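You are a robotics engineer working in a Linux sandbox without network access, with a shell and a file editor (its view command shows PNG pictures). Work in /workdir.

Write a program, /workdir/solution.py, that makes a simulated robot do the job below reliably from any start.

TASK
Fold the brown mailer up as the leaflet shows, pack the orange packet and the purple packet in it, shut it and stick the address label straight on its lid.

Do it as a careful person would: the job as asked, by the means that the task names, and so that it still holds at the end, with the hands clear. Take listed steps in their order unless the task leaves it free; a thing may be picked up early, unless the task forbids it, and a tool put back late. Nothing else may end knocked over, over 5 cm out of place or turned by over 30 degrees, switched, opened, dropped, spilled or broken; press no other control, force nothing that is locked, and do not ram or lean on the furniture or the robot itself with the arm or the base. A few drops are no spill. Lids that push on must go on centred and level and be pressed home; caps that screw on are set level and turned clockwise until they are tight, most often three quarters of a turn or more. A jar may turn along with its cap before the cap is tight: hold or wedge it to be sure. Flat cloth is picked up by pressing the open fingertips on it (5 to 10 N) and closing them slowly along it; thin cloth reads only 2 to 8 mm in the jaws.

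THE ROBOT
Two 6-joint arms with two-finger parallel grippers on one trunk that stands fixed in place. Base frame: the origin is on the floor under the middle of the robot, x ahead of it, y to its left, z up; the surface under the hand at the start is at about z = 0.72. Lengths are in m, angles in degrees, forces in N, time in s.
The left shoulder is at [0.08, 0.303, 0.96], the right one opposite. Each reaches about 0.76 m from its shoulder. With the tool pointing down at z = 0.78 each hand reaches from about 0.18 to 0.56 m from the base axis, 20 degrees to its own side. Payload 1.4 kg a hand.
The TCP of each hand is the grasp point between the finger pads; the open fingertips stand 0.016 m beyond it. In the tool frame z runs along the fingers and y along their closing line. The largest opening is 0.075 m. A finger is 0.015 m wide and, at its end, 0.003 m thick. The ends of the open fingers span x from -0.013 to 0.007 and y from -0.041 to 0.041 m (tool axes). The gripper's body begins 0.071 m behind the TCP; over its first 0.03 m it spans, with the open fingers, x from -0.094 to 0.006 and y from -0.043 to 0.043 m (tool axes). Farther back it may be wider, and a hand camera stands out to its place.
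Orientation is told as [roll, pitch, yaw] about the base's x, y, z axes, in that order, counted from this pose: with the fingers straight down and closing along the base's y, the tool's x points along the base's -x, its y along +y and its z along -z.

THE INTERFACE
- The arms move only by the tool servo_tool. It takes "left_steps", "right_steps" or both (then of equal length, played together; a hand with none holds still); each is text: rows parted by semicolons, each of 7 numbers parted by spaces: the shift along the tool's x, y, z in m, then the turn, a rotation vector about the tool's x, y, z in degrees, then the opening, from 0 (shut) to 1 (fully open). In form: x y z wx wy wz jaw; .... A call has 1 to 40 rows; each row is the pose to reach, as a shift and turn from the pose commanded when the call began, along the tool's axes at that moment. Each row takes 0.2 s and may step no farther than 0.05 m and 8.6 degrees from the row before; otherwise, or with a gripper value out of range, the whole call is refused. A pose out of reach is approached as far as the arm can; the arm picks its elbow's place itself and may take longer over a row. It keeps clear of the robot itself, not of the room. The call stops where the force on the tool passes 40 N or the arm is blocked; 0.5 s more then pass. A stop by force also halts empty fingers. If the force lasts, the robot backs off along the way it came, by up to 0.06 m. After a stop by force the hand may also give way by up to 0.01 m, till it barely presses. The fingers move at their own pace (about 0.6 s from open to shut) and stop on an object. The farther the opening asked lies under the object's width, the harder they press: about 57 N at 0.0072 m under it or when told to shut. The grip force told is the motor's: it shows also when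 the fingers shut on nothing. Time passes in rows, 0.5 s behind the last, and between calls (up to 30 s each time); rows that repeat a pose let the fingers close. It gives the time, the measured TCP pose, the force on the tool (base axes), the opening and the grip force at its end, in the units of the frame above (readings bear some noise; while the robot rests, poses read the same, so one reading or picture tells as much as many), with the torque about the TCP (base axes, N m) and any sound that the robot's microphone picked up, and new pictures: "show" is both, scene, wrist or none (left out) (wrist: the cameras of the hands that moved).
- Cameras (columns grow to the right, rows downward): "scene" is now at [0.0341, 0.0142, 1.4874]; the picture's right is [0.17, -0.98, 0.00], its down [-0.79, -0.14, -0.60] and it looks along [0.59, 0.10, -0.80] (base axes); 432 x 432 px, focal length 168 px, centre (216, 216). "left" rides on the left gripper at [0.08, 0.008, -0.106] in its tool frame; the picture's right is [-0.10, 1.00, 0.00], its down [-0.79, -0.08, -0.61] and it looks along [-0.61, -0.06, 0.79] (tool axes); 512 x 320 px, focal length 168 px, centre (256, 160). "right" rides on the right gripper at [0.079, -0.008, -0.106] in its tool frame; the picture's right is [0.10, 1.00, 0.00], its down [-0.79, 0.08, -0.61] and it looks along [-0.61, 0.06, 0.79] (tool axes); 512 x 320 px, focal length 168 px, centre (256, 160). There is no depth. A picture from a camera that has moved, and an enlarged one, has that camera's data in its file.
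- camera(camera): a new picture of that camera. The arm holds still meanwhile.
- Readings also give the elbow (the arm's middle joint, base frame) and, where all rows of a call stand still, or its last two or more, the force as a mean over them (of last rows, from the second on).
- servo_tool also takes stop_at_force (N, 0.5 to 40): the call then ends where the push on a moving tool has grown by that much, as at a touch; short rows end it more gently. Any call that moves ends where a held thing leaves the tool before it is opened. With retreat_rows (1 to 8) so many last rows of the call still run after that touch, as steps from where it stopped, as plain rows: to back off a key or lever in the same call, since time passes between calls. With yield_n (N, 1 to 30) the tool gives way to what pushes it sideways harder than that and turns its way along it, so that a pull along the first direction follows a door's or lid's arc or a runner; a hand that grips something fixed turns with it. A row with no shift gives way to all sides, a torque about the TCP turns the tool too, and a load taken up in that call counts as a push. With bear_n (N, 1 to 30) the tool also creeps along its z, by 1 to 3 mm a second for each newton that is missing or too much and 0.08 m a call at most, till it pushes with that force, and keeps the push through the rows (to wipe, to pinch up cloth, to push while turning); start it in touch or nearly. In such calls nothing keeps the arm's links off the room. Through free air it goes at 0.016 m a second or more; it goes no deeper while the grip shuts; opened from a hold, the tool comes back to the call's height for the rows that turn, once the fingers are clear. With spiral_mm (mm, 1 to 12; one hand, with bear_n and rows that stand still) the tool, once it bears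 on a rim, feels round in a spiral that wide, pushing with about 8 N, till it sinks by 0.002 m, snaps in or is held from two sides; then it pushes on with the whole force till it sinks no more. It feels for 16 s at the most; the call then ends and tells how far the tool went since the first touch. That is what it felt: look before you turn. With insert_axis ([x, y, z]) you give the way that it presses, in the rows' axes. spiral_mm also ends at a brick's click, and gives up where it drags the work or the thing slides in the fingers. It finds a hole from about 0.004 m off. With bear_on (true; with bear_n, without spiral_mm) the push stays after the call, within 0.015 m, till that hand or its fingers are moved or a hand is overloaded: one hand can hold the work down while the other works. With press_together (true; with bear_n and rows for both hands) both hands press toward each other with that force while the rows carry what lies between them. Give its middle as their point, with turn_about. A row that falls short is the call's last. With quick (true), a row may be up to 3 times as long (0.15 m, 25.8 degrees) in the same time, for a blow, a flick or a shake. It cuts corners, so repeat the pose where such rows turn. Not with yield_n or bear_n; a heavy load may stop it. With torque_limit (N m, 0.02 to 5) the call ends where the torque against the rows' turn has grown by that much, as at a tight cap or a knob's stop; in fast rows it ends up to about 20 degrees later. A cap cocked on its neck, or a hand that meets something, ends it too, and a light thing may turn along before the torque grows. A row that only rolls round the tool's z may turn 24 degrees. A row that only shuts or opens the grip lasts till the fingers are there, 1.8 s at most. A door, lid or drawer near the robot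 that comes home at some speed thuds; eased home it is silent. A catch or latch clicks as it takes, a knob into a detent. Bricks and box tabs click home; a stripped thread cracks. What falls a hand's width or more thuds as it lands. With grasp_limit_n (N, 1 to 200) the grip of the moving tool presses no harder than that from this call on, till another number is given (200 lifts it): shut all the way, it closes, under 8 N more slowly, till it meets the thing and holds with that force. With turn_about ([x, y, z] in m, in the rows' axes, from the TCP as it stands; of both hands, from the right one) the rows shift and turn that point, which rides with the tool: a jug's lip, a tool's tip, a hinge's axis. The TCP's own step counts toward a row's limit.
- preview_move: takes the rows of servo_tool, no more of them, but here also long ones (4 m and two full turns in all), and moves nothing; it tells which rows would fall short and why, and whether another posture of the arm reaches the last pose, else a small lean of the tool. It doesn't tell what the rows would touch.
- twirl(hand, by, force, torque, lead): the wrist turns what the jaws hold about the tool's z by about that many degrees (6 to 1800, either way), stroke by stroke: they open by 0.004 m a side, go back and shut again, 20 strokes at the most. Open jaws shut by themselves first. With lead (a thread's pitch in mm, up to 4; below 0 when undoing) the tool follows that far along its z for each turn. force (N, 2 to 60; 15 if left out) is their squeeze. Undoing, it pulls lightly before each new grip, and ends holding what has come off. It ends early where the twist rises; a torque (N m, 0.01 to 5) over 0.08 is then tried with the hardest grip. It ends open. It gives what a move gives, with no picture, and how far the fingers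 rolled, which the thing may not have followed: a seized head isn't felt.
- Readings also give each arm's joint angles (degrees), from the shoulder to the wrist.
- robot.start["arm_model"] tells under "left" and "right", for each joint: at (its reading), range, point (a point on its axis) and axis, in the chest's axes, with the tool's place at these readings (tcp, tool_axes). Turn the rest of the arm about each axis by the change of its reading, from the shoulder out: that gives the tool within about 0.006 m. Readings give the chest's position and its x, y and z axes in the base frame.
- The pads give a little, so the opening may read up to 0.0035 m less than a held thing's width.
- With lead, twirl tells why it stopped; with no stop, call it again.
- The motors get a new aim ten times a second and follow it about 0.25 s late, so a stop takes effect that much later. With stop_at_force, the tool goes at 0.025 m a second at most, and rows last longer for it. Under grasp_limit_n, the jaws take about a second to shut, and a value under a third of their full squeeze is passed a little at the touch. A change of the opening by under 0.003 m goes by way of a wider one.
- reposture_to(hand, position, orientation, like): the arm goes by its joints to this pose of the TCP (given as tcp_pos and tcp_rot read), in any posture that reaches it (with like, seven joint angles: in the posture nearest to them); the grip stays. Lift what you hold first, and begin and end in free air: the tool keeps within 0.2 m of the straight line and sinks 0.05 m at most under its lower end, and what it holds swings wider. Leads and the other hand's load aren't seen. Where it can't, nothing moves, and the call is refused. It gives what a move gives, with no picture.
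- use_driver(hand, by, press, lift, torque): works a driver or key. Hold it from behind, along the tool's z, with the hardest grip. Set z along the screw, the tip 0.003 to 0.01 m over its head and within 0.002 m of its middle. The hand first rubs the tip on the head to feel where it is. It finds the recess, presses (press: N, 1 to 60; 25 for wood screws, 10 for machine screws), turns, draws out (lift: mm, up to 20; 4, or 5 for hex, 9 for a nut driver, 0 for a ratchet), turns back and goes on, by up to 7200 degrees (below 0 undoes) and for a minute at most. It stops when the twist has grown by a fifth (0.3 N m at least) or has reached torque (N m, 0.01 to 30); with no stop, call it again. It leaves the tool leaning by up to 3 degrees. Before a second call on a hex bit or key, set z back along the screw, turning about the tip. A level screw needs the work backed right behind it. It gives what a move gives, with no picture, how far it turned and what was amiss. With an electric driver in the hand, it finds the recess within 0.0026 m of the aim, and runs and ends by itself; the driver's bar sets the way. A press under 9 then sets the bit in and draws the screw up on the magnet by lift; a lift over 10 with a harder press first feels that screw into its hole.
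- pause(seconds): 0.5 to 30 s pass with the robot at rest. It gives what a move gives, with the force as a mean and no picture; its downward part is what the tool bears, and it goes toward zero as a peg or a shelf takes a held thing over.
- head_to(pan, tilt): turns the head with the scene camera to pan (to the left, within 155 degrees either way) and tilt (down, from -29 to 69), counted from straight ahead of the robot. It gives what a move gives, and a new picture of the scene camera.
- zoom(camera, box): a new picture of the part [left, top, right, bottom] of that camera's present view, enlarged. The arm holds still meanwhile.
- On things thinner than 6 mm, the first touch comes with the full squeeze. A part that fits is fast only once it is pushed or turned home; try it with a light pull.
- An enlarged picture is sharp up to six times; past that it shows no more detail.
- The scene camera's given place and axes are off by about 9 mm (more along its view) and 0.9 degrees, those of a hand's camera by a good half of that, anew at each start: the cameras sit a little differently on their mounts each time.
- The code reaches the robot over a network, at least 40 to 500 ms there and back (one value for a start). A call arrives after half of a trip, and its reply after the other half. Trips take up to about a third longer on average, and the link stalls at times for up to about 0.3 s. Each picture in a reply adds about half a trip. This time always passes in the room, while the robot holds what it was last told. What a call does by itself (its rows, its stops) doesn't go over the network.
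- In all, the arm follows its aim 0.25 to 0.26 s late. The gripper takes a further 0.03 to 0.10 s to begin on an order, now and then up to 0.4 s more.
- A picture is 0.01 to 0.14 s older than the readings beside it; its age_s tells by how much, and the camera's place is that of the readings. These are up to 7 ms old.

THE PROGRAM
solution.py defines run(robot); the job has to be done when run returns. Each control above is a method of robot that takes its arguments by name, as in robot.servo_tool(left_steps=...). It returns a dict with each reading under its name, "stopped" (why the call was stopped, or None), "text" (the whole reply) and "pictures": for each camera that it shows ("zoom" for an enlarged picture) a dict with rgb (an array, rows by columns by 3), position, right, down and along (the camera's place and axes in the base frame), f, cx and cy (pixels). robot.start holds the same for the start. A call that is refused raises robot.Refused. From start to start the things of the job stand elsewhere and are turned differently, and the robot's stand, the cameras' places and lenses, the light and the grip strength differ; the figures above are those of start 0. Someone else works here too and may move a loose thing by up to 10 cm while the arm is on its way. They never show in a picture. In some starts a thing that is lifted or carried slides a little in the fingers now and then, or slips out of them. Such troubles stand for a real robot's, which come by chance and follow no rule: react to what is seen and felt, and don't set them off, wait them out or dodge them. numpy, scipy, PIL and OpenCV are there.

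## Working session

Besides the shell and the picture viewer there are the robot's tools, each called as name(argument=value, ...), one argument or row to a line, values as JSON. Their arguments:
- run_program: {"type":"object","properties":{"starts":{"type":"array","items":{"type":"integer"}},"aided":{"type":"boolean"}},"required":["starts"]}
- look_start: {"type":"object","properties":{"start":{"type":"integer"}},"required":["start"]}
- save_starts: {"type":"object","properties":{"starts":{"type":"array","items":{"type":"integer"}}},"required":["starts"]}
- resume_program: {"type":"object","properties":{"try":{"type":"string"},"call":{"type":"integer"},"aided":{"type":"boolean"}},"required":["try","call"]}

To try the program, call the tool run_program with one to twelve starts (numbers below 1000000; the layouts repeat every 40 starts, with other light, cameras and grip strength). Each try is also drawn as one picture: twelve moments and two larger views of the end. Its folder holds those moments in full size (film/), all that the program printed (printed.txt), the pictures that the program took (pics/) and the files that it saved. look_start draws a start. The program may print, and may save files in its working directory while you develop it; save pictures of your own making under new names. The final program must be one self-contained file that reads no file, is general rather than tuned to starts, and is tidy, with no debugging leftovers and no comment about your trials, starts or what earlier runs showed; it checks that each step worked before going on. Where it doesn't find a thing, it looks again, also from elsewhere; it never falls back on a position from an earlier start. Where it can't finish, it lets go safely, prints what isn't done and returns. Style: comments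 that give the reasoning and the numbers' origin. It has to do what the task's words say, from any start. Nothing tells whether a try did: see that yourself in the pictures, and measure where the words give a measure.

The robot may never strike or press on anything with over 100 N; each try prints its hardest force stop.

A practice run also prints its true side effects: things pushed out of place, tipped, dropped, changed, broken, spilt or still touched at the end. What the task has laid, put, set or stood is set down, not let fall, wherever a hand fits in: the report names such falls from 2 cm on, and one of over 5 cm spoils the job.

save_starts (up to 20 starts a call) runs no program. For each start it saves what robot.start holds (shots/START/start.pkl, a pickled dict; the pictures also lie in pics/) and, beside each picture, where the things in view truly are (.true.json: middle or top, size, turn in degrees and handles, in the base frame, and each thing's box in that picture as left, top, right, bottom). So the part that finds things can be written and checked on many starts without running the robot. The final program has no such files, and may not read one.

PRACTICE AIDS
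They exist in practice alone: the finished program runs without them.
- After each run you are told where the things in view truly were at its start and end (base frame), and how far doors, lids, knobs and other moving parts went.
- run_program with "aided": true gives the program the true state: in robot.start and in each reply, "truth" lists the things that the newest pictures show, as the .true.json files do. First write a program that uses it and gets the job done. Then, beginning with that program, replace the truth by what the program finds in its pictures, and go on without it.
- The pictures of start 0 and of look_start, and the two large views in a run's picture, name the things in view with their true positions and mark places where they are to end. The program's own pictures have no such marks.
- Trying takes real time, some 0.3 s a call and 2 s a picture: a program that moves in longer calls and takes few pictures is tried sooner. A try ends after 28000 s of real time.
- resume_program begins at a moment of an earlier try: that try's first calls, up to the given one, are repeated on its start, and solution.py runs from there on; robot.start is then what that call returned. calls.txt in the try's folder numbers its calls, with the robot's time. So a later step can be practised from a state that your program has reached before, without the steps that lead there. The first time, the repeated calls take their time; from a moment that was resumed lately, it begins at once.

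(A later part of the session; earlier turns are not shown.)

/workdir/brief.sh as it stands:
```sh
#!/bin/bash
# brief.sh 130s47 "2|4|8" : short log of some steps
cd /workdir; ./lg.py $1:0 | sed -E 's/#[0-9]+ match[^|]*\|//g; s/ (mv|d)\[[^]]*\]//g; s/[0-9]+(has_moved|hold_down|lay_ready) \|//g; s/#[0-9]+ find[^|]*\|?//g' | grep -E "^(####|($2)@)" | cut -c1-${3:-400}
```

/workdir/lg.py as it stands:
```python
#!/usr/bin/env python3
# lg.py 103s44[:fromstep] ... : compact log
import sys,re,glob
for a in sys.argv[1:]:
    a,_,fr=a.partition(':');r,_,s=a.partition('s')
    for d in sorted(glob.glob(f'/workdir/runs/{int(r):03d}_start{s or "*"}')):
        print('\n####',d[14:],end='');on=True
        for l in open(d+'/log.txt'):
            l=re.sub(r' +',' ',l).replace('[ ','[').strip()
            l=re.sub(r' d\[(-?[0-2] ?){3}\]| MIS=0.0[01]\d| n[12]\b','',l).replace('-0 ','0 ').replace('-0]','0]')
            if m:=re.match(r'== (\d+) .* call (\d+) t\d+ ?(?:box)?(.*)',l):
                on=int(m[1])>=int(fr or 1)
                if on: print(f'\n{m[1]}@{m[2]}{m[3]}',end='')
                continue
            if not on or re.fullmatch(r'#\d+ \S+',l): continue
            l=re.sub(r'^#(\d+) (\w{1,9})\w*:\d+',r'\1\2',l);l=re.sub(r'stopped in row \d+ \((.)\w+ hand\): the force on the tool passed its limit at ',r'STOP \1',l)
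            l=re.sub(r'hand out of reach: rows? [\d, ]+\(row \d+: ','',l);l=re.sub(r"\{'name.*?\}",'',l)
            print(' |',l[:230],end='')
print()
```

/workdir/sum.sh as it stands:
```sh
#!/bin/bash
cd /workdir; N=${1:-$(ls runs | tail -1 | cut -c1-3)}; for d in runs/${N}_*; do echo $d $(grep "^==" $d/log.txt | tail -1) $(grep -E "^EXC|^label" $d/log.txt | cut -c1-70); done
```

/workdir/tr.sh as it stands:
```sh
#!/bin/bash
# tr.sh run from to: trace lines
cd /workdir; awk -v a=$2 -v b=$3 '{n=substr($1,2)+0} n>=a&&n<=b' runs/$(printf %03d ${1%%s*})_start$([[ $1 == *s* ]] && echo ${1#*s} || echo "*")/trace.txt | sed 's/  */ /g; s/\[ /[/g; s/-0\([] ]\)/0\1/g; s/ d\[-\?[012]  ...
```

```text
truly, at the start (base frame, m): brown mailer middle [0.528, 0.09, 0.721], turned 123.0 degrees; orange packet middle [0.692, 0.199, 0.728], turned 155.0 degrees; brown mailer inside top [0.525, 0.087, 0.723], turned 123.0 degrees; purple packet middle [0.624, 0.329, 0.728], turned 163.0 degrees; address label middle [0.464, -0.233, 0.795], turned -91.0 degrees; brown mailer right inner wall middle [0.434, 0.234, 0.721], turned to 0.0 degrees (shut 90.0, open 0.0); brown mailer tuck flap middle [0.333, -0.038, 0.721], turned to -0.0 degrees (shut 90.0, open 0.0); brown mailer right wall top middle [0.451, 0.208, 0.721], turned to 0.0 degrees (shut 90.0, open 0.0); brown mailer right back ear middle [0.406, 0.133, 0.721], turned to 0.0 degrees (shut 90.0, open 0.0); brown mailer right outer wall middle [0.467, 0.183, 0.721], turned to -0.0 degrees (shut 90.0, open 0.0); brown mailer right lid wing middle [0.344, 0.08, 0.721], turned to 0.0 degrees (shut 90.0, open 0.0); brown mailer lid middle [0.395, 0.003, 0.721], turned to -0.0 degrees (shut 90.0, open 0.0); brown mailer left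 lid wing middle [0.445, -0.074, 0.721], turned to 0.0 degrees (shut 90.0, open 0.0); brown mailer right front ear middle [0.538, 0.219, 0.721], turned to -0.0 degrees (shut 90.0, open 0.0); brown mailer back wall middle [0.461, 0.046, 0.721], turned to -0.0 degrees (shut 90.0, open 0.0); label feeder middle [0.512, -0.234, 0.757], turned -91.0 degrees
truly, at the end (base frame, m): brown mailer middle [0.414, -0.015, 0.721], turned -66.0 degrees; purple packet middle [0.415, -0.02, 0.747], turned 114.0 degrees; address label middle [0.424, -0.032, 0.776], turned -66.0 degrees; die spring middle [0.41, -0.584, 0.73], turned -90.0 degrees; die spring middle [0.41, -0.636, 0.73], turned -90.0 degrees; side guide middle [0.5, -0.56, 0.728], turned -90.0 degrees; die spring middle [0.41, -0.688, 0.73], turned -90.0 degrees; side guide middle [0.5, -0.61, 0.728], turned -90.0 degrees; axle cap middle [0.495, 0.634, 0.742], turned 81.0 degrees; label feeder middle [0.512, -0.234, 0.757], turned -91.0 degrees; die spring middle [0.41, -0.74, 0.73], turned -90.0 degrees; pressure bar middle [0.505, -0.67, 0.726], turned -90.0 degrees; bobbin cradle middle [0.515, 0.68, 0.73], turned -90.0 degrees; feed block middle [0.605, -0.575, 0.738], turned -90.0 degrees; pressure bar middle [0.505, -0.73, 0.726], turned -90.0 degrees; brown mailer right front ear middle [0.419, -0.101, 0.748], turned to 89.4 degrees (shut 90.0, open 0.0)
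truly, parts that move: brown mailer right inner wall turns from 90 (shut) to 0 (open) degrees: 0 at the start, -3.2 to 100.8 on the way, 94.2 at the end; brown mailer tuck flap turns from 90 (shut) to 0 (open) degrees: -0 at the start, -1.3 to 123.3 on the way, 84.7 at the end; brown mailer right wall top turns from 90 (shut) to 0 (open) degrees: 0 at the start, -0.7 to 98.5 on the way, 85 at the end; brown mailer right back ear turns from 90 (shut) to 0 (open) degrees: 0 at the start, -22.9 to 152.1 on the way, 89.4 at the end; brown mailer right outer wall turns from 90 (shut) to 0 (open) degrees: -0 at the start, -0.3 to 90.5 on the way, 89.5 at the end; brown mailer right lid wing turns from 90 (shut) to 0 (open) degrees: 0 at the start, -0.1 to 160.8 on the way, 93.2 at the end; brown mailer lid turns from 90 (shut) to 0 (open) degrees: -0 at the start, -5 to 94.5 on the way, 94.4 at the end; brown mailer left lid wing turns from 90 (shut) to 0 (open) degrees: 0 at the start, 0 to 166.1 on the way, 97.4 at the end

start 265: the program ran to its end; ended at 1626 s after 677 calls; force stops 2, the hardest at 46 N; side effects: none; picture: runs/150_start265/film.png
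truly, at the start (base frame, m): brown mailer middle [0.375, -0.019, 0.721], turned -14.0 degrees; orange packet middle [0.558, 0.291, 0.728], turned -128.0 degrees; brown mailer inside top [0.376, -0.015, 0.723], turned -14.0 degrees; purple packet middle [0.275, 0.292, 0.728], turned -151.0 degrees; address label middle [0.332, -0.317, 0.795], turned -61.0 degrees; brown mailer left lid wing middle [0.325, 0.158, 0.721], turned to 0.0 degrees (shut 90.0, open 0.0); brown mailer tuck flap middle [0.432, 0.207, 0.721], turned to -0.0 degrees (shut 90.0, open 0.0); brown mailer left front ear middle [0.256, -0.07, 0.721], turned to -0.0 degrees (shut 90.0, open 0.0); brown mailer lid middle [0.414, 0.135, 0.721], turned to -0.0 degrees (shut 90.0, open 0.0); brown mailer left outer wall middle [0.267, 0.008, 0.721], turned to -0.0 degrees (shut 90.0, open 0.0); brown mailer left back ear middle [0.295, 0.083, 0.721], turned to 0.0 degrees (shut 90.0, open 0.0); brown mailer left wall top middle [0.237, 0.016, 0.721], turned to 0.0 degrees (shut 90.0, open 0.0); brown mailer front wall middle [0.355, -0.096, 0.721], turned to 0.0 degrees (shut 90.0, open 0.0); brown mailer left inner wall middle [0.208, 0.024, 0.721], turned to 0.0 degrees (shut 90.0, open 0.0); brown mailer back wall middle [0.395, 0.059, 0.721], turned to -0.0 degrees (shut 90.0, open 0.0); brown mailer right lid wing middle [0.503, 0.113, 0.721], turned to 0.0 degrees (shut 90.0, open 0.0)
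truly, at the end (base frame, m): brown mailer middle [0.393, -0.022, 0.721], turned -63.0 degrees; purple packet middle [0.394, -0.026, 0.747], turned 116.0 degrees; address label middle [0.4, -0.04, 0.776], turned -65.0 degrees; pin cap middle [0.23, 0.585, 0.738], turned -47.0 degrees; axle cap middle [0.295, 0.584, 0.742], turned 81.0 degrees; side guide middle [0.3, -0.61, 0.728], turned -90.0 degrees; label feeder middle [0.373, -0.294, 0.757], turned -61.0 degrees; die spring middle [0.21, -0.634, 0.73], turned -90.0 degrees; wooden hub middle [0.24, 0.665, 0.746], turned -118.0 degrees; bobbin cradle middle [0.315, 0.63, 0.73], turned -90.0 degrees; paper bobbin middle [0.37, 0.66, 0.777], turned -118.0 degrees; side guide middle [0.3, -0.66, 0.728], turned -90.0 degrees; die spring middle [0.21, -0.686, 0.73], turned -90.0 degrees; feed block middle [0.405, -0.625, 0.738], turned -90.0 degrees; pressure bar middle [0.305, -0.72, 0.726], turned -90.0 degrees; die spring middle [0.21, -0.738, 0.73], turned -90.0 degrees
truly, parts that move: brown mailer left lid wing turns from 90 (shut) to 0 (open) degrees: 0 at the start, -0.1 to 165.7 on the way, 97.5 at the end; brown mailer tuck flap turns from 90 (shut) to 0 (open) degrees: -0 at the start, -1.1 to 124.8 on the way, 84.9 at the end; brown mailer left front ear turns from 90 (shut) to 0 (open) degrees: -0 at the start, -29.5 to 158.2 on the way, 89.4 at the end; brown mailer lid turns from 90 (shut) to 0 (open) degrees: -0 at the start, -4.9 to 94.5 on the way, 94.2 at the end; brown mailer left outer wall turns from 90 (shut) to 0 (open) degrees: -0 at the start, -0 to 91 on the way, 89.5 at the end; brown mailer left back ear turns from 90 (shut) to 0 (open) degrees: 0 at the start, -27.6 to 150.2 on the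 way, 89.4 at the end; brown mailer left wall top turns from 90 (shut) to 0 (open) degrees: 0 at the start, -0.3 to 99 on the way, 82.4 at the end; brown mailer front wall turns from 90 (shut) to 0 (open) degrees: 0 at the start, 0 to 147.2 on the way, 85.3 at the end

start 266: the program ran to its end; ended at 1285 s after 602 calls; force stops 0; side effects: none; picture: runs/150_start266/film.png
truly, at the start (base frame, m): brown mailer middle [0.487, 0.09, 0.721], turned 57.0 degrees; orange packet middle [0.573, 0.487, 0.728], turned -154.0 degrees; brown mailer inside top [0.484, 0.092, 0.723], turned 57.0 degrees; purple packet middle [0.446, 0.356, 0.728], turned 130.0 degrees; address label middle [0.558, -0.204, 0.795], turned -104.0 degrees; brown mailer left back ear middle [0.366, 0.046, 0.721], turned to 0.0 degrees (shut 90.0, open 0.0); brown mailer left lid wing middle [0.304, 0.099, 0.721], turned to 0.0 degrees (shut 90.0, open 0.0); brown mailer left inner wall middle [0.394, -0.055, 0.721], turned to 0.0 degrees (shut 90.0, open 0.0); brown mailer left wall top middle [0.41, -0.029, 0.721], turned to 0.0 degrees (shut 90.0, open 0.0); brown mailer left outer wall middle [0.427, -0.003, 0.721], turned to -0.0 degrees (shut 90.0, open 0.0); brown mailer lid middle [0.354, 0.176, 0.721], turned to -0.0 degrees (shut 90.0, open 0.0); brown mailer back wall middle [0.42, 0.133, 0.721], turned to -0.0 degrees (shut 90.0, open 0.0); brown mailer left front ear middle [0.497, -0.039, 0.721], turned to -0.0 degrees (shut 90.0, open 0.0); brown mailer tuck flap middle [0.292, 0.217, 0.721], turned to -0.0 degrees (shut 90.0, open 0.0); brown mailer front wall middle [0.554, 0.046, 0.721], turned to 0.0 degrees (shut 90.0, open 0.0); axle cap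 middle [0.445, 0.684, 0.742], turned 81.0 degrees
truly, at the end (base frame, m): brown mailer middle [0.393, -0.022, 0.721], turned -66.0 degrees; purple packet middle [0.394, -0.028, 0.747], turned 114.0 degrees; address label middle [0.401, -0.04, 0.776], turned -67.0 degrees; die spring middle [0.36, -0.534, 0.73], turned -90.0 degrees; die spring middle [0.36, -0.586, 0.73], turned -90.0 degrees; side guide middle [0.45, -0.51, 0.728], turned -90.0 degrees; die spring middle [0.36, -0.638, 0.73], turned -90.0 degrees; side guide middle [0.45, -0.56, 0.728], turned -90.0 degrees; die spring middle [0.36, -0.69, 0.73], turned -90.0 degrees; pressure bar middle [0.455, -0.62, 0.726], turned -90.0 degrees; axle cap middle [0.445, 0.684, 0.742], turned 81.0 degrees; pressure bar middle [0.455, -0.68, 0.726], turned -90.0 degrees; feed block middle [0.555, -0.525, 0.738], turned -90.0 degrees; slotted cheek middle [0.57, -0.615, 0.749], turned -90.0 degrees; bobbin cradle middle [0.465, 0.73, 0.73], turned -90.0 degrees; brown mailer right front ear middle [0.397, -0.108, 0.749], turned to 89.4 degrees (shut 90.0, open 0.0)
truly, parts that move: brown mailer left back ear turns from 90 (shut) to 0 (open) degrees: 0 at the start, -24.3 to 149.1 on the way, 89.4 at the end; brown mailer left lid wing turns from 90 (shut) to 0 (open) degrees: 0 at the start, -0.1 to 165.6 on the way, 97.5 at the end; brown mailer left inner wall turns from 90 (shut) to 0 (open) degrees: 0 at the start, -4 to 96.4 on the way, 94.8 at the end; brown mailer left wall top turns from 90 (shut) to 0 (open) degrees: 0 at the start, -0.3 to 98.7 on the way, 84.5 at the end; brown mailer left outer wall turns from 90 (shut) to 0 (open) degrees: -0 at the start, -0.1 to 90.8 on the way, 89.5 at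 the end; brown mailer lid turns from 90 (shut) to 0 (open) degrees: -0 at the start, -5.3 to 94.2 on the way, 94.1 at the end; brown mailer back wall turns from 90 (shut) to 0 (open) degrees: -0 at the start, -0.2 to 146.6 on the way, 88.5 at the end; brown mailer left front ear turns from 90 (shut) to 0 (open) degrees: -0 at the start, -28.7 to 154.5 on the way, 89.4 at the end

start 270: the program ran to its end; ended at 1178 s after 563 calls; force stops 1, the hardest at 40 N; side effects: none; picture: runs/150_start270/film.png
truly, at the start (base frame, m): brown mailer middle [0.374, 0.039, 0.721], turned -118.0 degrees; orange packet middle [0.335, 0.299, 0.728], turned -177.0 degrees; brown mailer inside top [0.378, 0.037, 0.723], turned -118.0 degrees; purple packet middle [0.612, 0.179, 0.728], turned -99.0 degrees; address label middle [0.57, -0.25, 0.795], turned -84.0 degrees; brown mailer left front ear middle [0.353, 0.167, 0.721], turned to -0.0 degrees (shut 90.0, open 0.0); brown mailer right front ear middle [0.256, -0.015, 0.721], turned to -0.0 degrees (shut 90.0, open 0.0); brown mailer left wall top middle [0.441, 0.164, 0.721], turned to 0.0 degrees (shut 90.0, open 0.0); brown mailer right wall top middle [0.307, -0.086, 0.721], turned to 0.0 degrees (shut 90.0, open 0.0); brown mailer left outer wall middle [0.427, 0.137, 0.721], turned to -0.0 degrees (shut 90.0, open 0.0); brown mailer right outer wall middle [0.322, -0.059, 0.721], turned to -0.0 degrees (shut 90.0, open 0.0); brown mailer left inner wall middle [0.455, 0.191, 0.721], turned to 0.0 degrees (shut 90.0, open 0.0); brown mailer right inner wall middle [0.293, -0.113, 0.721], turned to 0.0 degrees (shut 90.0, open 0.0); brown mailer front wall middle [0.304, 0.077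, 0.721], turned to 0.0 degrees (shut 90.0, open 0.0); brown mailer right back ear middle [0.395, -0.089, 0.721], turned to 0.0 degrees (shut 90.0, open 0.0); brown mailer left back ear middle [0.492, 0.092, 0.721], turned to 0.0 degrees (shut 90.0, open 0.0)
truly, at the end (base frame, m): brown mailer middle [0.409, -0.02, 0.721], turned -64.0 degrees; purple packet middle [0.411, -0.023, 0.747], turned 115.0 degrees; address label middle [0.421, -0.035, 0.776], turned -63.0 degrees; pin cap middle [0.33, 0.535, 0.738], turned -47.0 degrees; axle cap middle [0.395, 0.534, 0.742], turned 81.0 degrees; wooden hub middle [0.34, 0.615, 0.746], turned -118.0 degrees; bobbin cradle middle [0.415, 0.58, 0.73], turned -90.0 degrees; paper bobbin middle [0.47, 0.61, 0.777], turned -118.0 degrees; die spring middle [0.31, -0.684, 0.73], turned -90.0 degrees; side guide middle [0.4, -0.66, 0.728], turned -90.0 degrees; die spring middle [0.31, -0.736, 0.73], turned -90.0 degrees; side guide middle [0.4, -0.71, 0.728], turned -90.0 degrees; feed block middle [0.505, -0.675, 0.738], turned -90.0 degrees; die spring middle [0.31, -0.788, 0.73], turned -90.0 degrees; pressure bar middle [0.405, -0.77, 0.726], turned -90.0 degrees; brown mailer right front ear middle [0.417, -0.105, 0.749], turned to 89.4 degrees (shut 90.0, open 0.0)
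truly, parts that move: brown mailer left front ear turns from 90 (shut) to 0 (open) degrees: -0 at the start, -26.1 to 154 on the way, 89.4 at the end; brown mailer right front ear turns from 90 (shut) to 0 (open) degrees: -0 at the start, -26.1 to 149.6 on the way, 89.4 at the end; brown mailer left wall top turns from 90 (shut) to 0 (open) degrees: 0 at the start, -0.8 to 98.1 on the way, 81.7 at the end; brown mailer right wall top turns from 90 (shut) to 0 (open) degrees: 0 at the start, -0.6 to 98.5 on the way, 83 at the end; brown mailer left outer wall turns from 90 (shut) to 0 (open) degrees: -0 at the start, -0.1 to 90.9 on the way, 89.5 at the end; brown mailer right outer wall turns from 90 (shut) to 0 (open) degrees: -0 at the start, -1 to 90.5 on the way, 89.5 at the end; brown mailer left inner wall turns from 90 (shut) to 0 (open) degrees: 0 at the start, -3.3 to 100.1 on the way, 97.5 at the end; brown mailer right inner wall turns from 90 (shut) to 0 (open) degrees: 0 at the start, -3.9 to 100.6 on the way, 96.2 at the end

start 273: the program ran to its end; ended at 1511 s after 720 calls; force stops 5, the hardest at 47 N; side effects: none; picture: runs/150_start273/film.png
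truly, at the start (base frame, m): brown mailer middle [0.355, -0.185, 0.721], turned 34.0 degrees; orange packet middle [0.398, 0.129, 0.728], turned 166.0 degrees; brown mailer inside top [0.353, -0.182, 0.723], turned 34.0 degrees; purple packet middle [0.557, 0.116, 0.728], turned -31.0 degrees; address label middle [0.36, -0.419, 0.795], turned -95.0 degrees; brown mailer right lid wing middle [0.343, -0.002, 0.721], turned to 0.0 degrees (shut 90.0, open 0.0); brown mailer tuck flap middle [0.226, 0.008, 0.721], turned to -0.0 degrees (shut 90.0, open 0.0); brown mailer lid middle [0.267, -0.054, 0.721], turned to -0.0 degrees (shut 90.0, open 0.0); brown mailer left outer wall middle [0.263, -0.247, 0.721], turned to -0.0 degrees (shut 90.0, open 0.0); brown mailer left wall top middle [0.238, -0.264, 0.721], turned to 0.0 degrees (shut 90.0, open 0.0); brown mailer left front ear middle [0.314, -0.308, 0.721], turned to -0.0 degrees (shut 90.0, open 0.0); brown mailer right back ear middle [0.397, -0.063, 0.721], turned to 0.0 degrees (shut 90.0, open 0.0); brown mailer left inner wall middle [0.212, -0.281, 0.721], turned to 0.0 degrees (shut 90.0, open 0.0); brown mailer left back ear middle [0.226, -0.177, 0.721], turned to 0.0 degrees (shut 90.0, open 0.0); brown mailer front wall middle [0.4, -0.252, 0.721], turned to 0.0 degrees (shut 90.0, open 0.0); brown mailer back wall middle [0.311, -0.119, 0.721], turned to -0.0 degrees (shut 90.0, open 0.0)
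truly, at the end (base frame, m): brown mailer middle [0.401, -0.014, 0.721], turned -63.0 degrees; purple packet middle [0.4, -0.017, 0.747], turned -63.0 degrees; address label middle [0.415, -0.031, 0.776], turned -63.0 degrees; wooden hub middle [0.29, 0.565, 0.746], turned -118.0 degrees; axle cap middle [0.345, 0.484, 0.742], turned 81.0 degrees; label feeder middle [0.408, -0.423, 0.757], turned -95.0 degrees; bobbin cradle middle [0.365, 0.53, 0.73], turned -90.0 degrees; paper bobbin middle [0.42, 0.56, 0.777], turned -118.0 degrees; side guide middle [0.35, -0.71, 0.728], turned -90.0 degrees; die spring middle [0.26, -0.734, 0.73], turned -90.0 degrees; side guide middle [0.35, -0.76, 0.728], turned -90.0 degrees; die spring middle [0.26, -0.786, 0.73], turned -90.0 degrees; feed block middle [0.455, -0.725, 0.738], turned -90.0 degrees; brown mailer right front ear middle [0.41, -0.099, 0.749], turned to 89.4 degrees (shut 90.0, open 0.0)
truly, parts that move: brown mailer right lid wing turns from 90 (shut) to 0 (open) degrees: 0 at the start, -0.1 to 162.9 on the way, 94.3 at the end; brown mailer tuck flap turns from 90 (shut) to 0 (open) degrees: -0 at the start, -1.3 to 124.5 on the way, 84.1 at the end; brown mailer lid turns from 90 (shut) to 0 (open) degrees: -0 at the start, -4.7 to 95.2 on the way, 94.8 at the end; brown mailer left outer wall turns from 90 (shut) to 0 (open) degrees: -0 at the start, -0 to 91.5 on the way, 89.5 at the end; brown mailer left wall top turns from 90 (shut) to 0 (open) degrees: 0 at the start, -0.3 to 98.9 on the way, 81.1 at the end; brown mailer left front ear turns from 90 (shut) to 0 (open) degrees: -0 at the start, -27.9 to 166.6 on the way, 89.4 at the end; brown mailer right back ear turns from 90 (shut) to 0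 (open) degrees: 0 at the start, -25.5 to 151 on the way, 89.4 at the end; brown mailer left inner wall turns from 90 (shut) to 0 (open) degrees: 0 at the start, -3.6 to 108.9 on the way, 98 at the end

start 274: the program ran to its end; ended at 1236 s after 533 calls; force stops 0; side effects: none; picture: runs/150_start274/film.png
truly, at the start (base frame, m): brown mailer middle [0.456, 0.007, 0.721], turned 66.0 degrees; orange packet middle [0.388, 0.357, 0.728], turned -136.0 degrees; brown mailer inside top [0.452, 0.008, 0.723], turned 66.0 degrees; purple packet middle [0.57, 0.307, 0.728], turned -14.0 degrees; address label middle [0.462, -0.234, 0.795], turned -81.0 degrees; brown mailer left back ear middle [0.342, -0.055, 0.721], turned to 0.0 degrees (shut 90.0, open 0.0); brown mailer right lid wing middle [0.349, 0.156, 0.721], turned to 0.0 degrees (shut 90.0, open 0.0); brown mailer left wall top middle [0.398, -0.123, 0.721], turned to 0.0 degrees (shut 90.0, open 0.0); brown mailer left inner wall middle [0.386, -0.15, 0.721], turned to 0.0 degrees (shut 90.0, open 0.0); brown mailer left outer wall middle [0.411, -0.095, 0.721], turned to -0.0 degrees (shut 90.0, open 0.0); brown mailer left lid wing middle [0.273, -0.012, 0.721], turned to 0.0 degrees (shut 90.0, open 0.0); brown mailer right back ear middle [0.427, 0.133, 0.721], turned to 0.0 degrees (shut 90.0, open 0.0); brown mailer lid middle [0.312, 0.072, 0.721], turned to -0.0 degrees (shut 90.0, open 0.0); brown mailer tuck flap middle [0.244, 0.102, 0.721], turned to -0.0 degrees (shut 90.0, open 0.0); brown mailer back wall middle [0.383, 0.04, 0.721], turned to -0.0 degrees (shut 90.0, open 0.0); brown mailer left front ear middle [0.486, -0.119, 0.721], turned to -0.0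 degrees (shut 90.0, open 0.0)
truly, at the end (base frame, m): brown mailer middle [0.391, -0.007, 0.721], turned -63.0 degrees; purple packet middle [0.392, -0.01, 0.747], turned -61.0 degrees; address label middle [0.4, -0.024, 0.776], turned -64.0 degrees; die spring middle [0.26, -0.584, 0.73], turned -90.0 degrees; side guide middle [0.35, -0.56, 0.728], turned -90.0 degrees; pin cap middle [0.28, 0.635, 0.738], turned -47.0 degrees; die spring middle [0.26, -0.636, 0.73], turned -90.0 degrees; axle cap middle [0.345, 0.634, 0.742], turned 81.0 degrees; side guide middle [0.35, -0.61, 0.728], turned -90.0 degrees; feed block middle [0.455, -0.575, 0.738], turned -90.0 degrees; die spring middle [0.26, -0.688, 0.73], turned -90.0 degrees; wooden hub middle [0.29, 0.715, 0.746], turned -118.0 degrees; pressure bar middle [0.355, -0.67, 0.726], turned -90.0 degrees; bobbin cradle middle [0.365, 0.68, 0.73], turned -90.0 degrees; paper bobbin middle [0.42, 0.71, 0.777], turned -118.0 degrees; die spring middle [0.26, -0.74, 0.73], turned -90.0 degrees
truly, parts that move: brown mailer left back ear turns from 90 (shut) to 0 (open) degrees: 0 at the start, -23.1 to 147.4 on the way, 89.4 at the end; brown mailer right lid wing turns from 90 (shut) to 0 (open) degrees: 0 at the start, -0.1 to 159.3 on the way, 92.2 at the end; brown mailer left wall top turns from 90 (shut) to 0 (open) degrees: 0 at the start, 0 to 98.6 on the way, 84.4 at the end; brown mailer left inner wall turns from 90 (shut) to 0 (open) degrees: 0 at the start, -5.7 to 99.1 on the way, 94.8 at the end; brown mailer left outer wall turns from 90 (shut) to 0 (open) degrees: -0 at the start, -0 to 91 on the way, 89.5 at the end; brown mailer left lid wing turns from 90 (shut) to 0 (open) degrees: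 0 at the start, -0.1 to 164.8 on the way, 96.3 at the end; brown mailer right back ear turns from 90 (shut) to 0 (open) degrees: 0 at the start, -23.1 to 151.5 on the way, 89.4 at the end; brown mailer lid turns from 90 (shut) to 0 (open) degrees: -0 at the start, -4.7 to 93.7 on the way, 93.6 at the end
```

```bash
cd /workdir; ./sum.sh 150 | cut -c1-110; for d in runs/150_*; do echo $d; cat $d/printed.txt | head -3; done 2>/dev/null | head -30; grep -n -i "stop" runs/150_start257/log.txt | cut -c1-200 | head -40
```

```text
runs/150_start241 == 20 END call 525 t1205 box [397 -21] -69 label [20.8 3.5] 1.0 {'name': 'address label', 'c
runs/150_start242 == 20 END call 542 t1142 box [396 -18] -69 label [18.7 1.7] 0.0 {'name': 'address label', 'c
runs/150_start243 == 20 END call 613 t1379 box [399 -20] -69 label [19.5 2.9] -0.0 {'name': 'address label', '
runs/150_start246 == 20 END call 543 t1095 box [396 -22] -69 label [17.8 1.7] 0.0 {'name': 'address label', 'c
runs/150_start247 == 20 END call 591 t1305 box [400 -21] -65 label [20.1 0.9] -1.0 {'name': 'address label', '
runs/150_start257 == 20 END call 601 t1340 box [394 -13] -69 label [18. 0.1] 0.0 {'name': 'address label', 'ce
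runs/150_start259 == 20 END call 660 t1507 box [405 -17] -66 label [19.6 2.2] 0.0 {'name': 'address label', 'c
runs/150_start265 == 20 END call 676 t1623 box [399 -20] -63 label [19.2 -1.9] -2.0 {'name': 'address label', 
runs/150_start266 == 20 END call 601 t1283 box [398 -23] -67 label [19.7 -0. ] -1.0 {'name': 'address label', 
runs/150_start270 == 20 END call 562 t1177 box [405 -23] -64 label [18.7 4.2] 1.0 {'name': 'address label', 'c
runs/150_start273 == 20 END call 719 t1509 box [401 -21] -64 label [21.5 4.8] -0.0 {'name': 'address label', '
runs/150_start274 == 20 END call 532 t1234 box [396 -16] -64 label [19.2 0.3] -1.0 {'name': 'address label', '
runs/150_start241
runs/150_start242
runs/150_start243
runs/150_start246
runs/150_start247
runs/150_start257
runs/150_start259
runs/150_start265
runs/150_start266
runs/150_start270
runs/150_start273
runs/150_start274
28:   ! 147 hold_down:14 stopped in row 4 (right hand): the force on the tool passed its limit at 50 N 
29:   ! 148 hold_down:14 stopped in row 4 (right hand): the force on the tool passed its limit at 57 N 
37:   ! 204 break_back_crease:24 stopped in row 4 (left hand): the force on the tool passed its limit at 43 N 
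54:   ! 290 turn_ear:17 stopped in row 9 (left hand): the arm was blocked
64:   ! 343 roll_over:29 stopped in row 8 (right hand): the force on the tool passed its limit at 40 N 
73:   ! 384 roll_over:29 stopped in row 8 (right hand): the force on the tool passed its limit at 40 N 
113:   ! 549 drag:17 stopped in row 2 (left hand): the force on the tool passed its limit at 40 N 
```

```bash
cd /workdir && cat src/45_panels.py src/50_rig.py
```

```text
# -------------------------------------------------- the mailer as it is folded

# Every panel of the right half or the middle: its parent, a point of its crease on the flat
# blank, and the direction (degrees from x) in which it lies from that crease.
CREASES = {"front": ("floor", (0, -52.5), -90), "back": ("floor", (0, 52.5), 90),
           "lid": ("back", (0, 107.2), 90), "tuck": ("lid", (0, 209.2), 90),
           "front ear": ("front", (80, 0), 0), "back ear": ("back", (80, 0), 0), "wing": ("lid", (72, 0), 0),
           "outer": ("floor", (83.2, 0), 0), "top": ("outer", (138.2, 0), 0), "inner": ("top", (145.1, 0), 0)}
EAR = [(80, 55.7), (127.8, 59), (127.8, 90), (102, 103.7), (80, 105.2)]
# Their corners, anticlockwise, and which of the sides after these corners are cut, not creased.
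OUTLINES = {"floor": (rectangle(-83, 83, -52.5, 52.5), ()),
            "front": (rectangle(-80, 80, -107.2, -52.5), (0,)),
            "back": (rectangle(-80, 80, 52.5, 107.2), ()),
            "lid": (rectangle(-72, 72, 107.2, 209.2), ()),
            "tuck": ([(-67, 209.2), (67, 209.2), (67, 236), (61, 251), (45, 257.7), (-45, 257.7), (-61, 251),
                      (-67, 236)], range(1, 8)),
            "front ear": ([(x, -y) for x, y in EAR[::-1]], range(4)),
            "back ear": (EAR, range(4)),
            "wing": ([(72, 110), (85, 114), (98, 124), (111, 138), (117.5, 153), (117.5, 186), (72, 202.5)], range(6)),
            "outer": (rectangle(83.2, 138.2, -54, 54), (0, 2)),
            "top": (rectangle(138.2, 145.1, -50, 50), (0, 2)),
            "inner": ([(145.1, -50), (197.7, -47), (197.7, 47), (145.1, 50)], range(3))}
MIDDLE = ("floor", "front", "back", "lid", "tuck")
# All 17 panels by name, as (kind, side), the floor first and parents before their children.
PANELS = ({kind: (kind, "right") for kind in MIDDLE}
          | {f"{side} {kind}": (kind, side) for side in HANDS for kind in CREASES if kind not in MIDDLE})
FOLDS = list(PANELS)[1:]


def panel_name(kind, side):
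    return kind if kind in MIDDLE else f"{side} {kind}"


PARENT = {name: panel_name(CREASES[kind][0], side) for name, (kind, side) in PANELS.items() if name in FOLDS}


def crease(kind, angle):
    _, point, direction = CREASES[kind]
    hinge = np.array([*point, CARD / 2])
    R = turn(angle * np.array([sin(direction), -cos(direction), 0]))
    return Pose(hinge - R @ hinge, R)


def folded(kind, angles):
    """Takes points of a panel from the flat blank to where the creases' `angles` put them."""
    return Pose() if kind == "floor" else folded(CREASES[kind][0], angles) @ crease(kind, angles.get(kind, 0))


class Rim:
    """A panel's corners on both faces, and points round it in the middle of the card's thickness."""

    def __init__(self, outline, cut):
        corners = np.array([(x, y, CARD / 2) for x, y in outline])
        sides = [points_along([side], 5, 2) for side in zip(corners, np.roll(corners, -1, 0))]
        self.points, self.directions = map(np.vstack, zip(*sides))
        self.cut = np.concatenate([np.full(len(points), index in cut) for index, (points, _) in enumerate(sides)])
        self.corners = np.vstack([corners + face * CARD / 2 * Z for face in (-1, 1)])
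        self.outward = np.cross(unit(np.roll(corners, -1, 0) - corners), Z)
        self.bounds = (self.outward * corners).sum(1)


RIMS = [Rim(*OUTLINES[kind]) for kind, _ in PANELS.values()]
CUT = np.concatenate([rim.cut for rim in RIMS])


class Shape:
    """The mailer in the base frame, from x, y, yaw and the angles of FOLDS."""

    def __init__(self, state):
        self.state = np.array(state, float)
        self.angles = dict(zip(FOLDS, self.state[3:]))
        self.box = on_table(*self.state[:3])
        poses = {"floor": self.box}
        for name in FOLDS:
            kind, side = PANELS[name]
            mirror = Pose(R=np.diag([-SIDE[side] if PARENT[name] in MIDDLE else 1, 1, 1]))
            poses[name] = poses[PARENT[name]] @ mirror @ crease(kind, self.angles[name])
        self.panels = list(zip(poses.values(), RIMS))

    def rim(self, face=0.0):
        """All rim points, moved toward the card's inner (1) or outer (-1) face."""
        return np.vstack([pose @ (rim.points + face * CARD / 2 * Z) for pose, rim in self.panels])

    def rim_directions(self, outward=False):
        return np.vstack([(np.cross(rim.directions, Z) if outward else rim.directions) @ pose.R.T
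                          for pose, rim in self.panels])

    def silhouette(self, picture):
        mask = np.zeros(picture.rgb.shape[:2], np.uint8)
        for pose, rim in self.panels:
            corners = np.rint(16 * picture.project(pose @ rim.corners)).astype(np.int32)
            cv2.fillConvexPoly(mask, cv2.convexHull(corners), 1, shift=4)
        return mask

    def hides(self, points, eye):
        hidden = np.zeros(len(points), bool)
        for pose, rim in self.panels:
            ends, start = (points - pose.p) @ pose.R, (eye - pose.p) @ pose.R
            behind = (ends[:, 2] - CARD / 2) / (ends[:, 2] - start[2])
            through = ends + behind[:, None] * (start - ends)
            hidden |= (behind > 0.003) & (behind < 1) & (through @ rim.outward.T < rim.bounds).all(1)
        return hidden


class Fit:
    """Finds the Shape that a picture shows, by its silhouette on the mat and by its cut edges."""

    def __init__(self, picture, card, expected, spread):
        self.picture, self.card, self.expected, self.spread = picture, card, expected, spread

    def cut_edges(self, shape, offsets):
        """The cut edges in view: their rim points, pixels and normals, and how much the
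        picture looks like such an edge at `offsets` pixels from them."""
        picture, points = self.picture, shape.rim()
        index = np.flatnonzero(CUT)[~shape.hides(points[CUT], picture.pose.p)]
        pixels, normals = edge_in_picture(picture, points[index], shape.rim_directions()[index])
        probes = pixels[:, None] + normals[:, None] * np.array(offsets)[:, None]
        facing = (shape.rim_directions(True)[index] * unit(picture.pose.p - points[index])).sum(1, keepdims=True)
        # An edge whose flutes face away shows only as a step in brightness between card and card.
        step = abs((sample(picture.slopes, probes) * normals[:, None]).sum(-1))
        step = 0.5 * step / (step + 0.05) * (sample(picture.amid_card, probes) > 0.5) * (points[index, 2:] > TABLE_Z + 10)
        return index, pixels, normals, np.where(facing > 0.3, sample(picture.fluting, probes), step)

    def score(self, state):
        shape = Shape(state)
        _, pixels, _, likeness = self.cut_edges(shape, (-1.5, 0, 1.5))
        # A rim point that fits counts like 15 pixels of the silhouette.
        return (cv2.sumElems(self.card * shape.silhouette(self.picture))[0]
                + 15 * ((likeness.max(1) - 0.2) * abs(sample(self.picture.card, pixels))).sum()
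                - 15 * np.log1p(((state - self.expected) / self.spread) ** 2).sum())

    def scan(self, state, index, changes):
        return max((state + change * np.eye(len(state))[index] for change in changes), key=self.score)

    def outline(self, shape, face, offsets):
        """Like cut_edges, for the points of one face that lie on the silhouette's border."""
        pixels, normals = edge_in_picture(self.picture, shape.rim(face), shape.rim_directions())
        mask = shape.silhouette(self.picture).astype(np.float32)
        normals *= np.where(sample(mask, pixels + 2 * normals) > 0.5, -1, 1)[:, None]
        farther = ((pixels - self.picture.project(shape.rim())) * normals).sum(1) > 0
        index = np.flatnonzero(farther & self.picture.holds(pixels)
                               & (sample(mask, pixels + 2 * normals) + sample(mask, pixels + 5 * normals) < 0.5))
        inside, outside = (sample(self.card, pixels[index, None] + normals[index, None] * (offsets + shift)[:, None])
                           for shift in (-1, 1))
        return index, pixels[index], normals[index], np.clip(np.minimum(inside, -outside), 0, 1)

    def refine(self, state, reaches):
        """Gauss-Newton steps that draw the rim onto the edges found within each reach, in pixels."""
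        for reach in reaches:
            shape, offsets = Shape(state), np.arange(-reach, reach + 0.1, 0.5)
            pixels = self.picture.project(shape.rim())
            moves = np.stack([self.picture.project(Shape(state + nudge).rim()) - pixels
                              for nudge in 0.1 * np.eye(len(state))], -1) / 0.1
            index, _, normals, likeness = map(np.concatenate, zip(
                self.cut_edges(shape, offsets), self.outline(shape, 1, offsets), self.outline(shape, -1, offsets)))
            best = offsets[(likeness * (1 - 0.3 * abs(offsets) / reach)).argmax(1)]
            peak = likeness ** 3 * (abs(offsets - best[:, None]) < 3) + 1e-9
            found, strength = peak @ offsets / peak.sum(1), likeness.max(1)
            rates, change = np.einsum("ij,ijk->ik", normals, moves[index]), np.zeros(len(state))
            for _ in range(4):
                # Neighbouring points share their errors, so each counts for little.
                weights = 0.3 * strength * (strength > 0.2) / (1 + ((found - rates @ change) / (reach / 4)) ** 2)
                pull = 1 / (self.spread ** 2 + (state - self.expected) ** 2)
                knowledge = rates.T * weights @ rates + np.diag(pull)
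                change = np.linalg.solve(knowledge, rates.T @ (weights * found) + pull * (self.expected - state))
            state = state + np.clip(change, -15, 15)
        return state

    def misfit(self, state):
        """The share of the silhouette that card and mat contradict, its border left out. The hands
        hide two thirds of it at the most, so it counts too if less than a fifth shows as card."""
        mask = Shape(state).silhouette(self.picture)
        inner, outer = (change(mask, np.ones((7, 7))) > 0 for change in (cv2.erode, cv2.dilate))
        card, mat, area = self.card > 0.9, self.card < -0.9, mask.sum() + 1
        return ((inner & mat).sum() + (~outer & card).sum()) / area + max(0, 0.2 - (outer & card).sum() / area)

    def shifted(self, state):
        """The state with the mailer slid and turned to where its silhouette fits best."""
        options, card = [], np.pad(self.card[::3, ::3], 50)
        for change in range(-30, 31, 5):
            turned = state + change * np.eye(len(state))[2]
            mask = Shape(turned).silhouette(self.picture)[::3, ::3].astype(np.float32)
            corner = cv2.minMaxLoc(cv2.matchTemplate(card, mask, cv2.TM_CCORR))[3]
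            middle = self.picture.project(np.array([*state[:2], TABLE_Z + 30])) + 3 * (np.array(corner) - 50)
            options.append(np.r_[self.picture.on_level(middle, TABLE_Z + 30)[:2], turned[2:]])
        return max(options, key=self.score)

    def solve(self, likely, before):
        """Start from what is likely; failing that, from how it was, and then from anywhere near."""
        results = []
        for start, moved in ((likely, False), (before, False), (likely, True), (before, True)):
            state = self.shifted(start) if moved else start
            for index in np.flatnonzero(self.spread > 15):
                state = self.scan(state, index, range(-60, 61, 5))
            state = self.refine(state, (14, 10, 6))
            for index in 3 + np.flatnonzero(self.spread[3:] > 1):
                state = self.scan(state, index, range(-96, 97, 6) if self.spread[index] > 15 else range(-32, 33, 8))
            state = self.refine(state, (6, 4, 4))
            results.append(state)
            if self.misfit(state) < 0.006:
                break
        return max(results, key=self.score)


# ----------------------------------------------------------------- the rig

FULL_OPENING = 75.0


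def hand_at(p, heading, lean=0.0, toward=0.0):
    """Fingertips at p, pointing down, with the gripper's body on the `heading` side of them and
    its camera opposite; then the whole hand leant by `lean` to the side `toward`."""
    return Pose(p, turn(lean * np.array([-sin(toward), cos(toward), 0])) @ rz(heading) @ FINGERS_DOWN)


def steps_between(starts, goals, shift, angle):
    """Even steps from one (pose, opening) of each hand to the next, none over `shift` and `angle`."""
    count = 1
    for hand, (start, was) in starts.items():
        goal, opening = goals[hand]
        # The fingers need three rows for their whole way.
        count = max(count, np.linalg.norm(goal.p - start.p) / shift, abs(opening - was) / 25.01,
                    np.linalg.norm(turn_vector(start.R.T @ goal.R)) / angle)
    return [{hand: (start.toward(goals[hand][0], share), was + share * (goals[hand][1] - was))
             for hand, (start, was) in starts.items()} for share in np.linspace(0, 1, int(np.ceil(count)) + 1)[1:]]


class Arm:
    """One arm's commanded pose, and what tells its true pose from the one that it reads."""

    def __init__(self, hand):
        self.hand = hand
        self.offsets = np.zeros(6)      # true joint angles less those read
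        self.mount = None               # the camera's true pose in the tips' frame
        self.command = None
        self.in_step = True             # whether `command` is known to be the robot's own
        self.opening = FULL_OPENING

    def true(self, read):
        return forward(self.hand, inverse(self.hand, read) + self.offsets)

    def as_read(self, true):
        """The pose to ask for. Where a joint would pass its limit, the hand leans to keep the tips in place."""
        def miss(joints):
            pose = forward(self.hand, joints + self.offsets)
            return np.r_[pose.p - true.p, 0.2 * turn_vector(true.R.T @ pose.R)]

        q, limits = inverse(self.hand, true) - self.offsets, (JOINT_LOW + 1, JOINT_HIGH - 1)
        if (q != np.clip(q, *limits)).any():
            q = least_squares(miss, np.clip(q, *limits), bounds=limits, method="dogbox", max_nfev=15).x
        return forward(self.hand, q)


class Rig:
    """Both arms and the cameras, addressed in true poses of the base frame."""

    def __init__(self, robot):
        self.robot = robot
        self.reply = robot.start
        self.clicks = 0                 # how many the microphone has picked up
        self.views = {camera: Picture(data) for camera, data in robot.start["pictures"].items()}
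        self.head = None                # the scene camera's calibrated pose
        self.arms = {hand: Arm(hand) for hand in HANDS}
        for hand, arm in self.arms.items():
            arm.command = self.read(hand)
            arm.mount = arm.command.inverse() @ self.views[hand].pose

    def read(self, hand):
        roll, pitch, yaw = self.reply[hand + "_tcp_rot"]
        R = rz(yaw) @ ry(pitch) @ rx(roll) @ FINGERS_DOWN
        return Pose(np.array(self.reply[hand + "_tcp_pos"]) / MM, R) @ TCP_TO_TIP

    def tip(self, hand):
        return self.arms[hand].true(self.read(hand))

    def aim(self, hand):
        return self.arms[hand].true(self.arms[hand].command)

    def width(self, hand):
        return self.reply[hand + "_grip_width"] / MM

    def move(self, step=25.0, rest=0, left=None, right=None, **options):
        """Go through each hand's waypoints, the n-th of both together, at most `step` mm a row.

        A waypoint is a pose or (pose, opening). Returns why the robot stopped short, or None.
        """
        paths = {hand: path if isinstance(path, list) else [path]
                 for hand, path in zip(HANDS, (left, right)) if path is not None}
        here, rows = {hand: (self.aim(hand), self.arms[hand].opening) for hand in paths}, []
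        for index in range(max(map(len, paths.values()))):
            there = {hand: path[min(index, len(path) - 1)] for hand, path in paths.items()}
            there = {hand: goal if isinstance(goal, tuple) else (goal, here[hand][1]) for hand, goal in there.items()}
            rows += [{hand: (self.arms[hand].as_read(pose), opening) for hand, (pose, opening) in row.items()}
                     for row in steps_between(here, there, step, min(7.5, step))]
            here = there
        return self.play(rows + rows[-1:] * rest, options)

    def settle(self, hand, pose, opening, within=1.5):
        """Friction stops the joints short. Aim beyond `pose` by what is missing until the tips are there."""
        aim = pose
        for _ in range(4):
            self.move(8, **{hand: (aim, opening)})
            lag = pose.p - self.tip(hand).p
            if np.linalg.norm(lag) < within:
                break
            aim = aim.shifted(0.8 * lag)

    def commands(self, hands):
        return {hand: (self.arms[hand].command, self.arms[hand].opening) for hand in hands}

    def play(self, rows, options):
        overloads, still = 0, self.commands(HANDS)
        while rows:
            # The robot refuses rows of over 50 mm or 8.6 degrees, and calls of over 40 rows.
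            before = [self.commands(rows[0])] + rows
            rows = [part for start, goal in zip(before, rows) for part in steps_between(start, goal, 46, 8.4)]
            stopped = self.send({hand: [row[hand] for row in rows[:40]] for hand in rows[0]}, options)
            if not stopped:
                rows = rows[40:]
                continue
            # Card that gives way between the fingers looks to the robot like a lost load, and
            # card that snaps makes the force peak for a moment. Neither is a reason to give up.
            overloads += "left the tool" not in stopped
            if "stop_at_force" in options or overloads > 1:
                return stopped
            # A stop slackens the other hand too, which may have been holding the mailer down.
            # It has to bear on again slowly, or it would drag the mailer.
            done = int(re.search(r"stopped in row (\d+)", self.reply["text"])[1]) - 1
            rows = [still | row for row in rows[done:]]
            rows[:1] = steps_between(self.commands(HANDS), rows[0], 5, 2)
        return None

    def send(self, rows, options):
        steps = {}
        for hand, path in rows.items():
            arm = self.arms[hand]
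            back, lines = arm.command.inverse(), []
            for arm.command, arm.opening in path:
                shift = back @ arm.command @ TCP_TO_TIP.inverse()
                row = [*(shift.p + TCP_TO_TIP.p) * MM, *turn_vector(shift.R), arm.opening / FULL_OPENING]
                lines.append(" ".join(f"{value:.5f}" for value in row))
            steps[hand + "_steps"] = "; ".join(lines)
        self.reply = self.robot.servo_tool(**steps, **options)
        self.clicks += self.reply["text"].count("click")
        for hand in HANDS:
            # Rows count from the robot's own command, which stays where a cut-short move ended.
            if self.reply["stopped"] or f"{hand} hand out of reach" in self.reply["text"]:
                self.arms[hand].command, self.arms[hand].in_step = self.read(hand), False
        return self.reply["stopped"]

    def get_in_step(self, hand):
        """After a stop under load, the reading may be 10 mm from the robot's command, and a peak of
        force at a call's very end resets that command untold. A move to a pose of the base frame,
        made in free air, sets it anew."""
        arm = self.arms[hand]
        if not arm.in_step or np.linalg.norm(self.read(hand).p - arm.command.p) > 8:
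            arm.command, arm.in_step = self.read(hand), True
            position, orientation, like = (self.reply[f"{hand}_{key}"] for key in ("tcp_pos", "tcp_rot", "joint angles"))
            with suppress(self.robot.Refused):
                self.reply = self.robot.reposture_to(hand=hand, position=position, orientation=orientation, like=like)

    def hand_picture(self, hand):
        picture = Picture(self.robot.camera(camera=hand)["pictures"][hand])
        picture.pose = self.tip(hand) @ self.arms[hand].mount
        return picture

    def aim_head(self, pan):
        self.head = Picture(self.robot.head_to(pan=pan, tilt=60)["pictures"]["scene"]).pose

    def close_up(self, points, margin, camera="scene"):
        """An enlarged picture of these points and of `margin` mm around them."""
        view, points = self.views[camera], np.reshape(points, (-1, 3))
        pose = self.tip(camera) @ self.arms[camera].mount if camera in HANDS else self.head
        pixels, size = view.project(points, pose), np.array(view.rgb.shape[1::-1])
        middle = np.clip((pixels.min(0) + pixels.max(0)) / 2, 0, size - 1)
        half = np.ptp(pixels, axis=0) / 2 + view.f * margin / np.linalg.norm(points[0] - pose.p)
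        half = size * (half / size).max()
        box = np.clip([middle - half, middle + half], 0, size - 1)
        picture = Picture(self.robot.zoom(camera=camera, box=[int(v) for v in box.flat])["pictures"]["zoom"])
        picture.pose = pose
        return picture

    def table_picture(self):
        corners = WORK_MIDDLE + rectangle(-1, 1, -1, 1) * WORK_REACH
        return self.close_up(np.insert(corners, 2, TABLE_Z, 1), 0)

    def wait(self, seconds):
        self.reply = self.robot.pause(seconds=seconds)

    def park(self, *hands):
        """Out of the scene camera's view of the work, high over everything on the table."""
        poses = {hand: hand_at((240, 455 * SIDE[hand], 950), 10 * SIDE[hand]) for hand in hands}
        self.move(40, **poses)
        for hand, pose in poses.items():
            if np.linalg.norm(self.tip(hand).p - pose.p) > 60:
                # An elbow that has flipped only comes back by way of the joints.
                self.reply = self.robot.reposture_to(
                    hand=hand, position=list(pose @ -TCP_TO_TIP.p * MM), orientation=[0, 0, 10 * SIDE[hand]],
                    like=self.robot.start[hand + "_joint angles"])
                self.arms[hand].in_step = False
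            self.get_in_step(hand)
```

```bash
cd /workdir && ./brief.sh 150s257 "1|2|3|4|5|6|7" 900; ./tr.sh 150s257 143 152
```

```text
#### 150_start257
1@34 [336 -10] -106 |        88lay_ready
2@90 [319 58] -91 | 97raise_fro F=7. | 104raise_fro F=17. | ! 110 draw_front_wall_up:10 left the arm would meet the robot's body; short by 0.015 m and 2.0 degrees) | ! 112 draw_front_wall_up:12 left the arm would meet the robot's body; short by 0.013 m and 2.0 degrees) | 118raise_fro F=36. | ! 119 push_front_wall:2 left the arm would meet the robot's body; short by 0.004 m and 0.0 degrees) | 132raise_fro F=88. Lfe=-16. Rfe=-17.
3@133 [322 60] -92 | ! 147 hold_down:14 STOP r50 N | ! 148 hold_down:14 STOP r57 N | 151break_bac B=24
4@151 [317 60] -92 | 157raise_bac B=23. | 163raise_bac | 181break_bac | 187raise_bac | 193raise_bac | ! 204 break_back_crease:24 STOP l43 N | 212break_bac | 226square_up | 237raise_bac B=79 | 246raise_bac B=86 Lbe=-5 Rbe=-6.
5@247 [320 69] -90 | 259square_up Lbe=-6.
6@259 [374 65] -90 | 261has_moved B=83. | 264hold_down Lbe=-0/-6 | 283turn_ears F=80. B=75. Rfe=90. Rbe=85.
7@283 [378 62] -90 | 289hold_down Lbe=-5 | ! 290 turn_ear:17 the left forearm leant on something, up to 15 N | ! 290 turn_ear:17 stopped in row 9 (left hand): the arm was blocked | ! 291 turn_ear:17 the left forearm leant on something, up to 8 N | 310turn_ears Lfe=93. Lbe=85.
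#143 break_back_crease:18 d[1 -6 0] tilt28 Ro=1 |r [169 -36 119] e[-1 -1 -1] F[-2 3 -1]
#144 break_back_crease:24 d[1 -3 0] tilt15 F=83 B=22 |l [49 -44 58] e[-1 0 0] F[-2 4 -1] w2.6
#145 break_back_crease:24 F=88 |l [50 -53 32] e[0 0 1] F[-1 2 -1] w2.6
#146 hold_flat_side:4 |r [162 -6 17] e[2 1 5] F[0 -8 29] w72.3
#148 hold_flat_side:4 |r [164 -6 13] e[0 0 0] F[-2 -4 17] w72.3
#149 break_back_crease:27 |l [171 -34 118] e[1 1 -2] F[-1 -5 -1] H19
#152 swing_back_wall:2 tilt1 |l [87 210 39] e[0 -1 -1] F[-1 4 -2] H19
```

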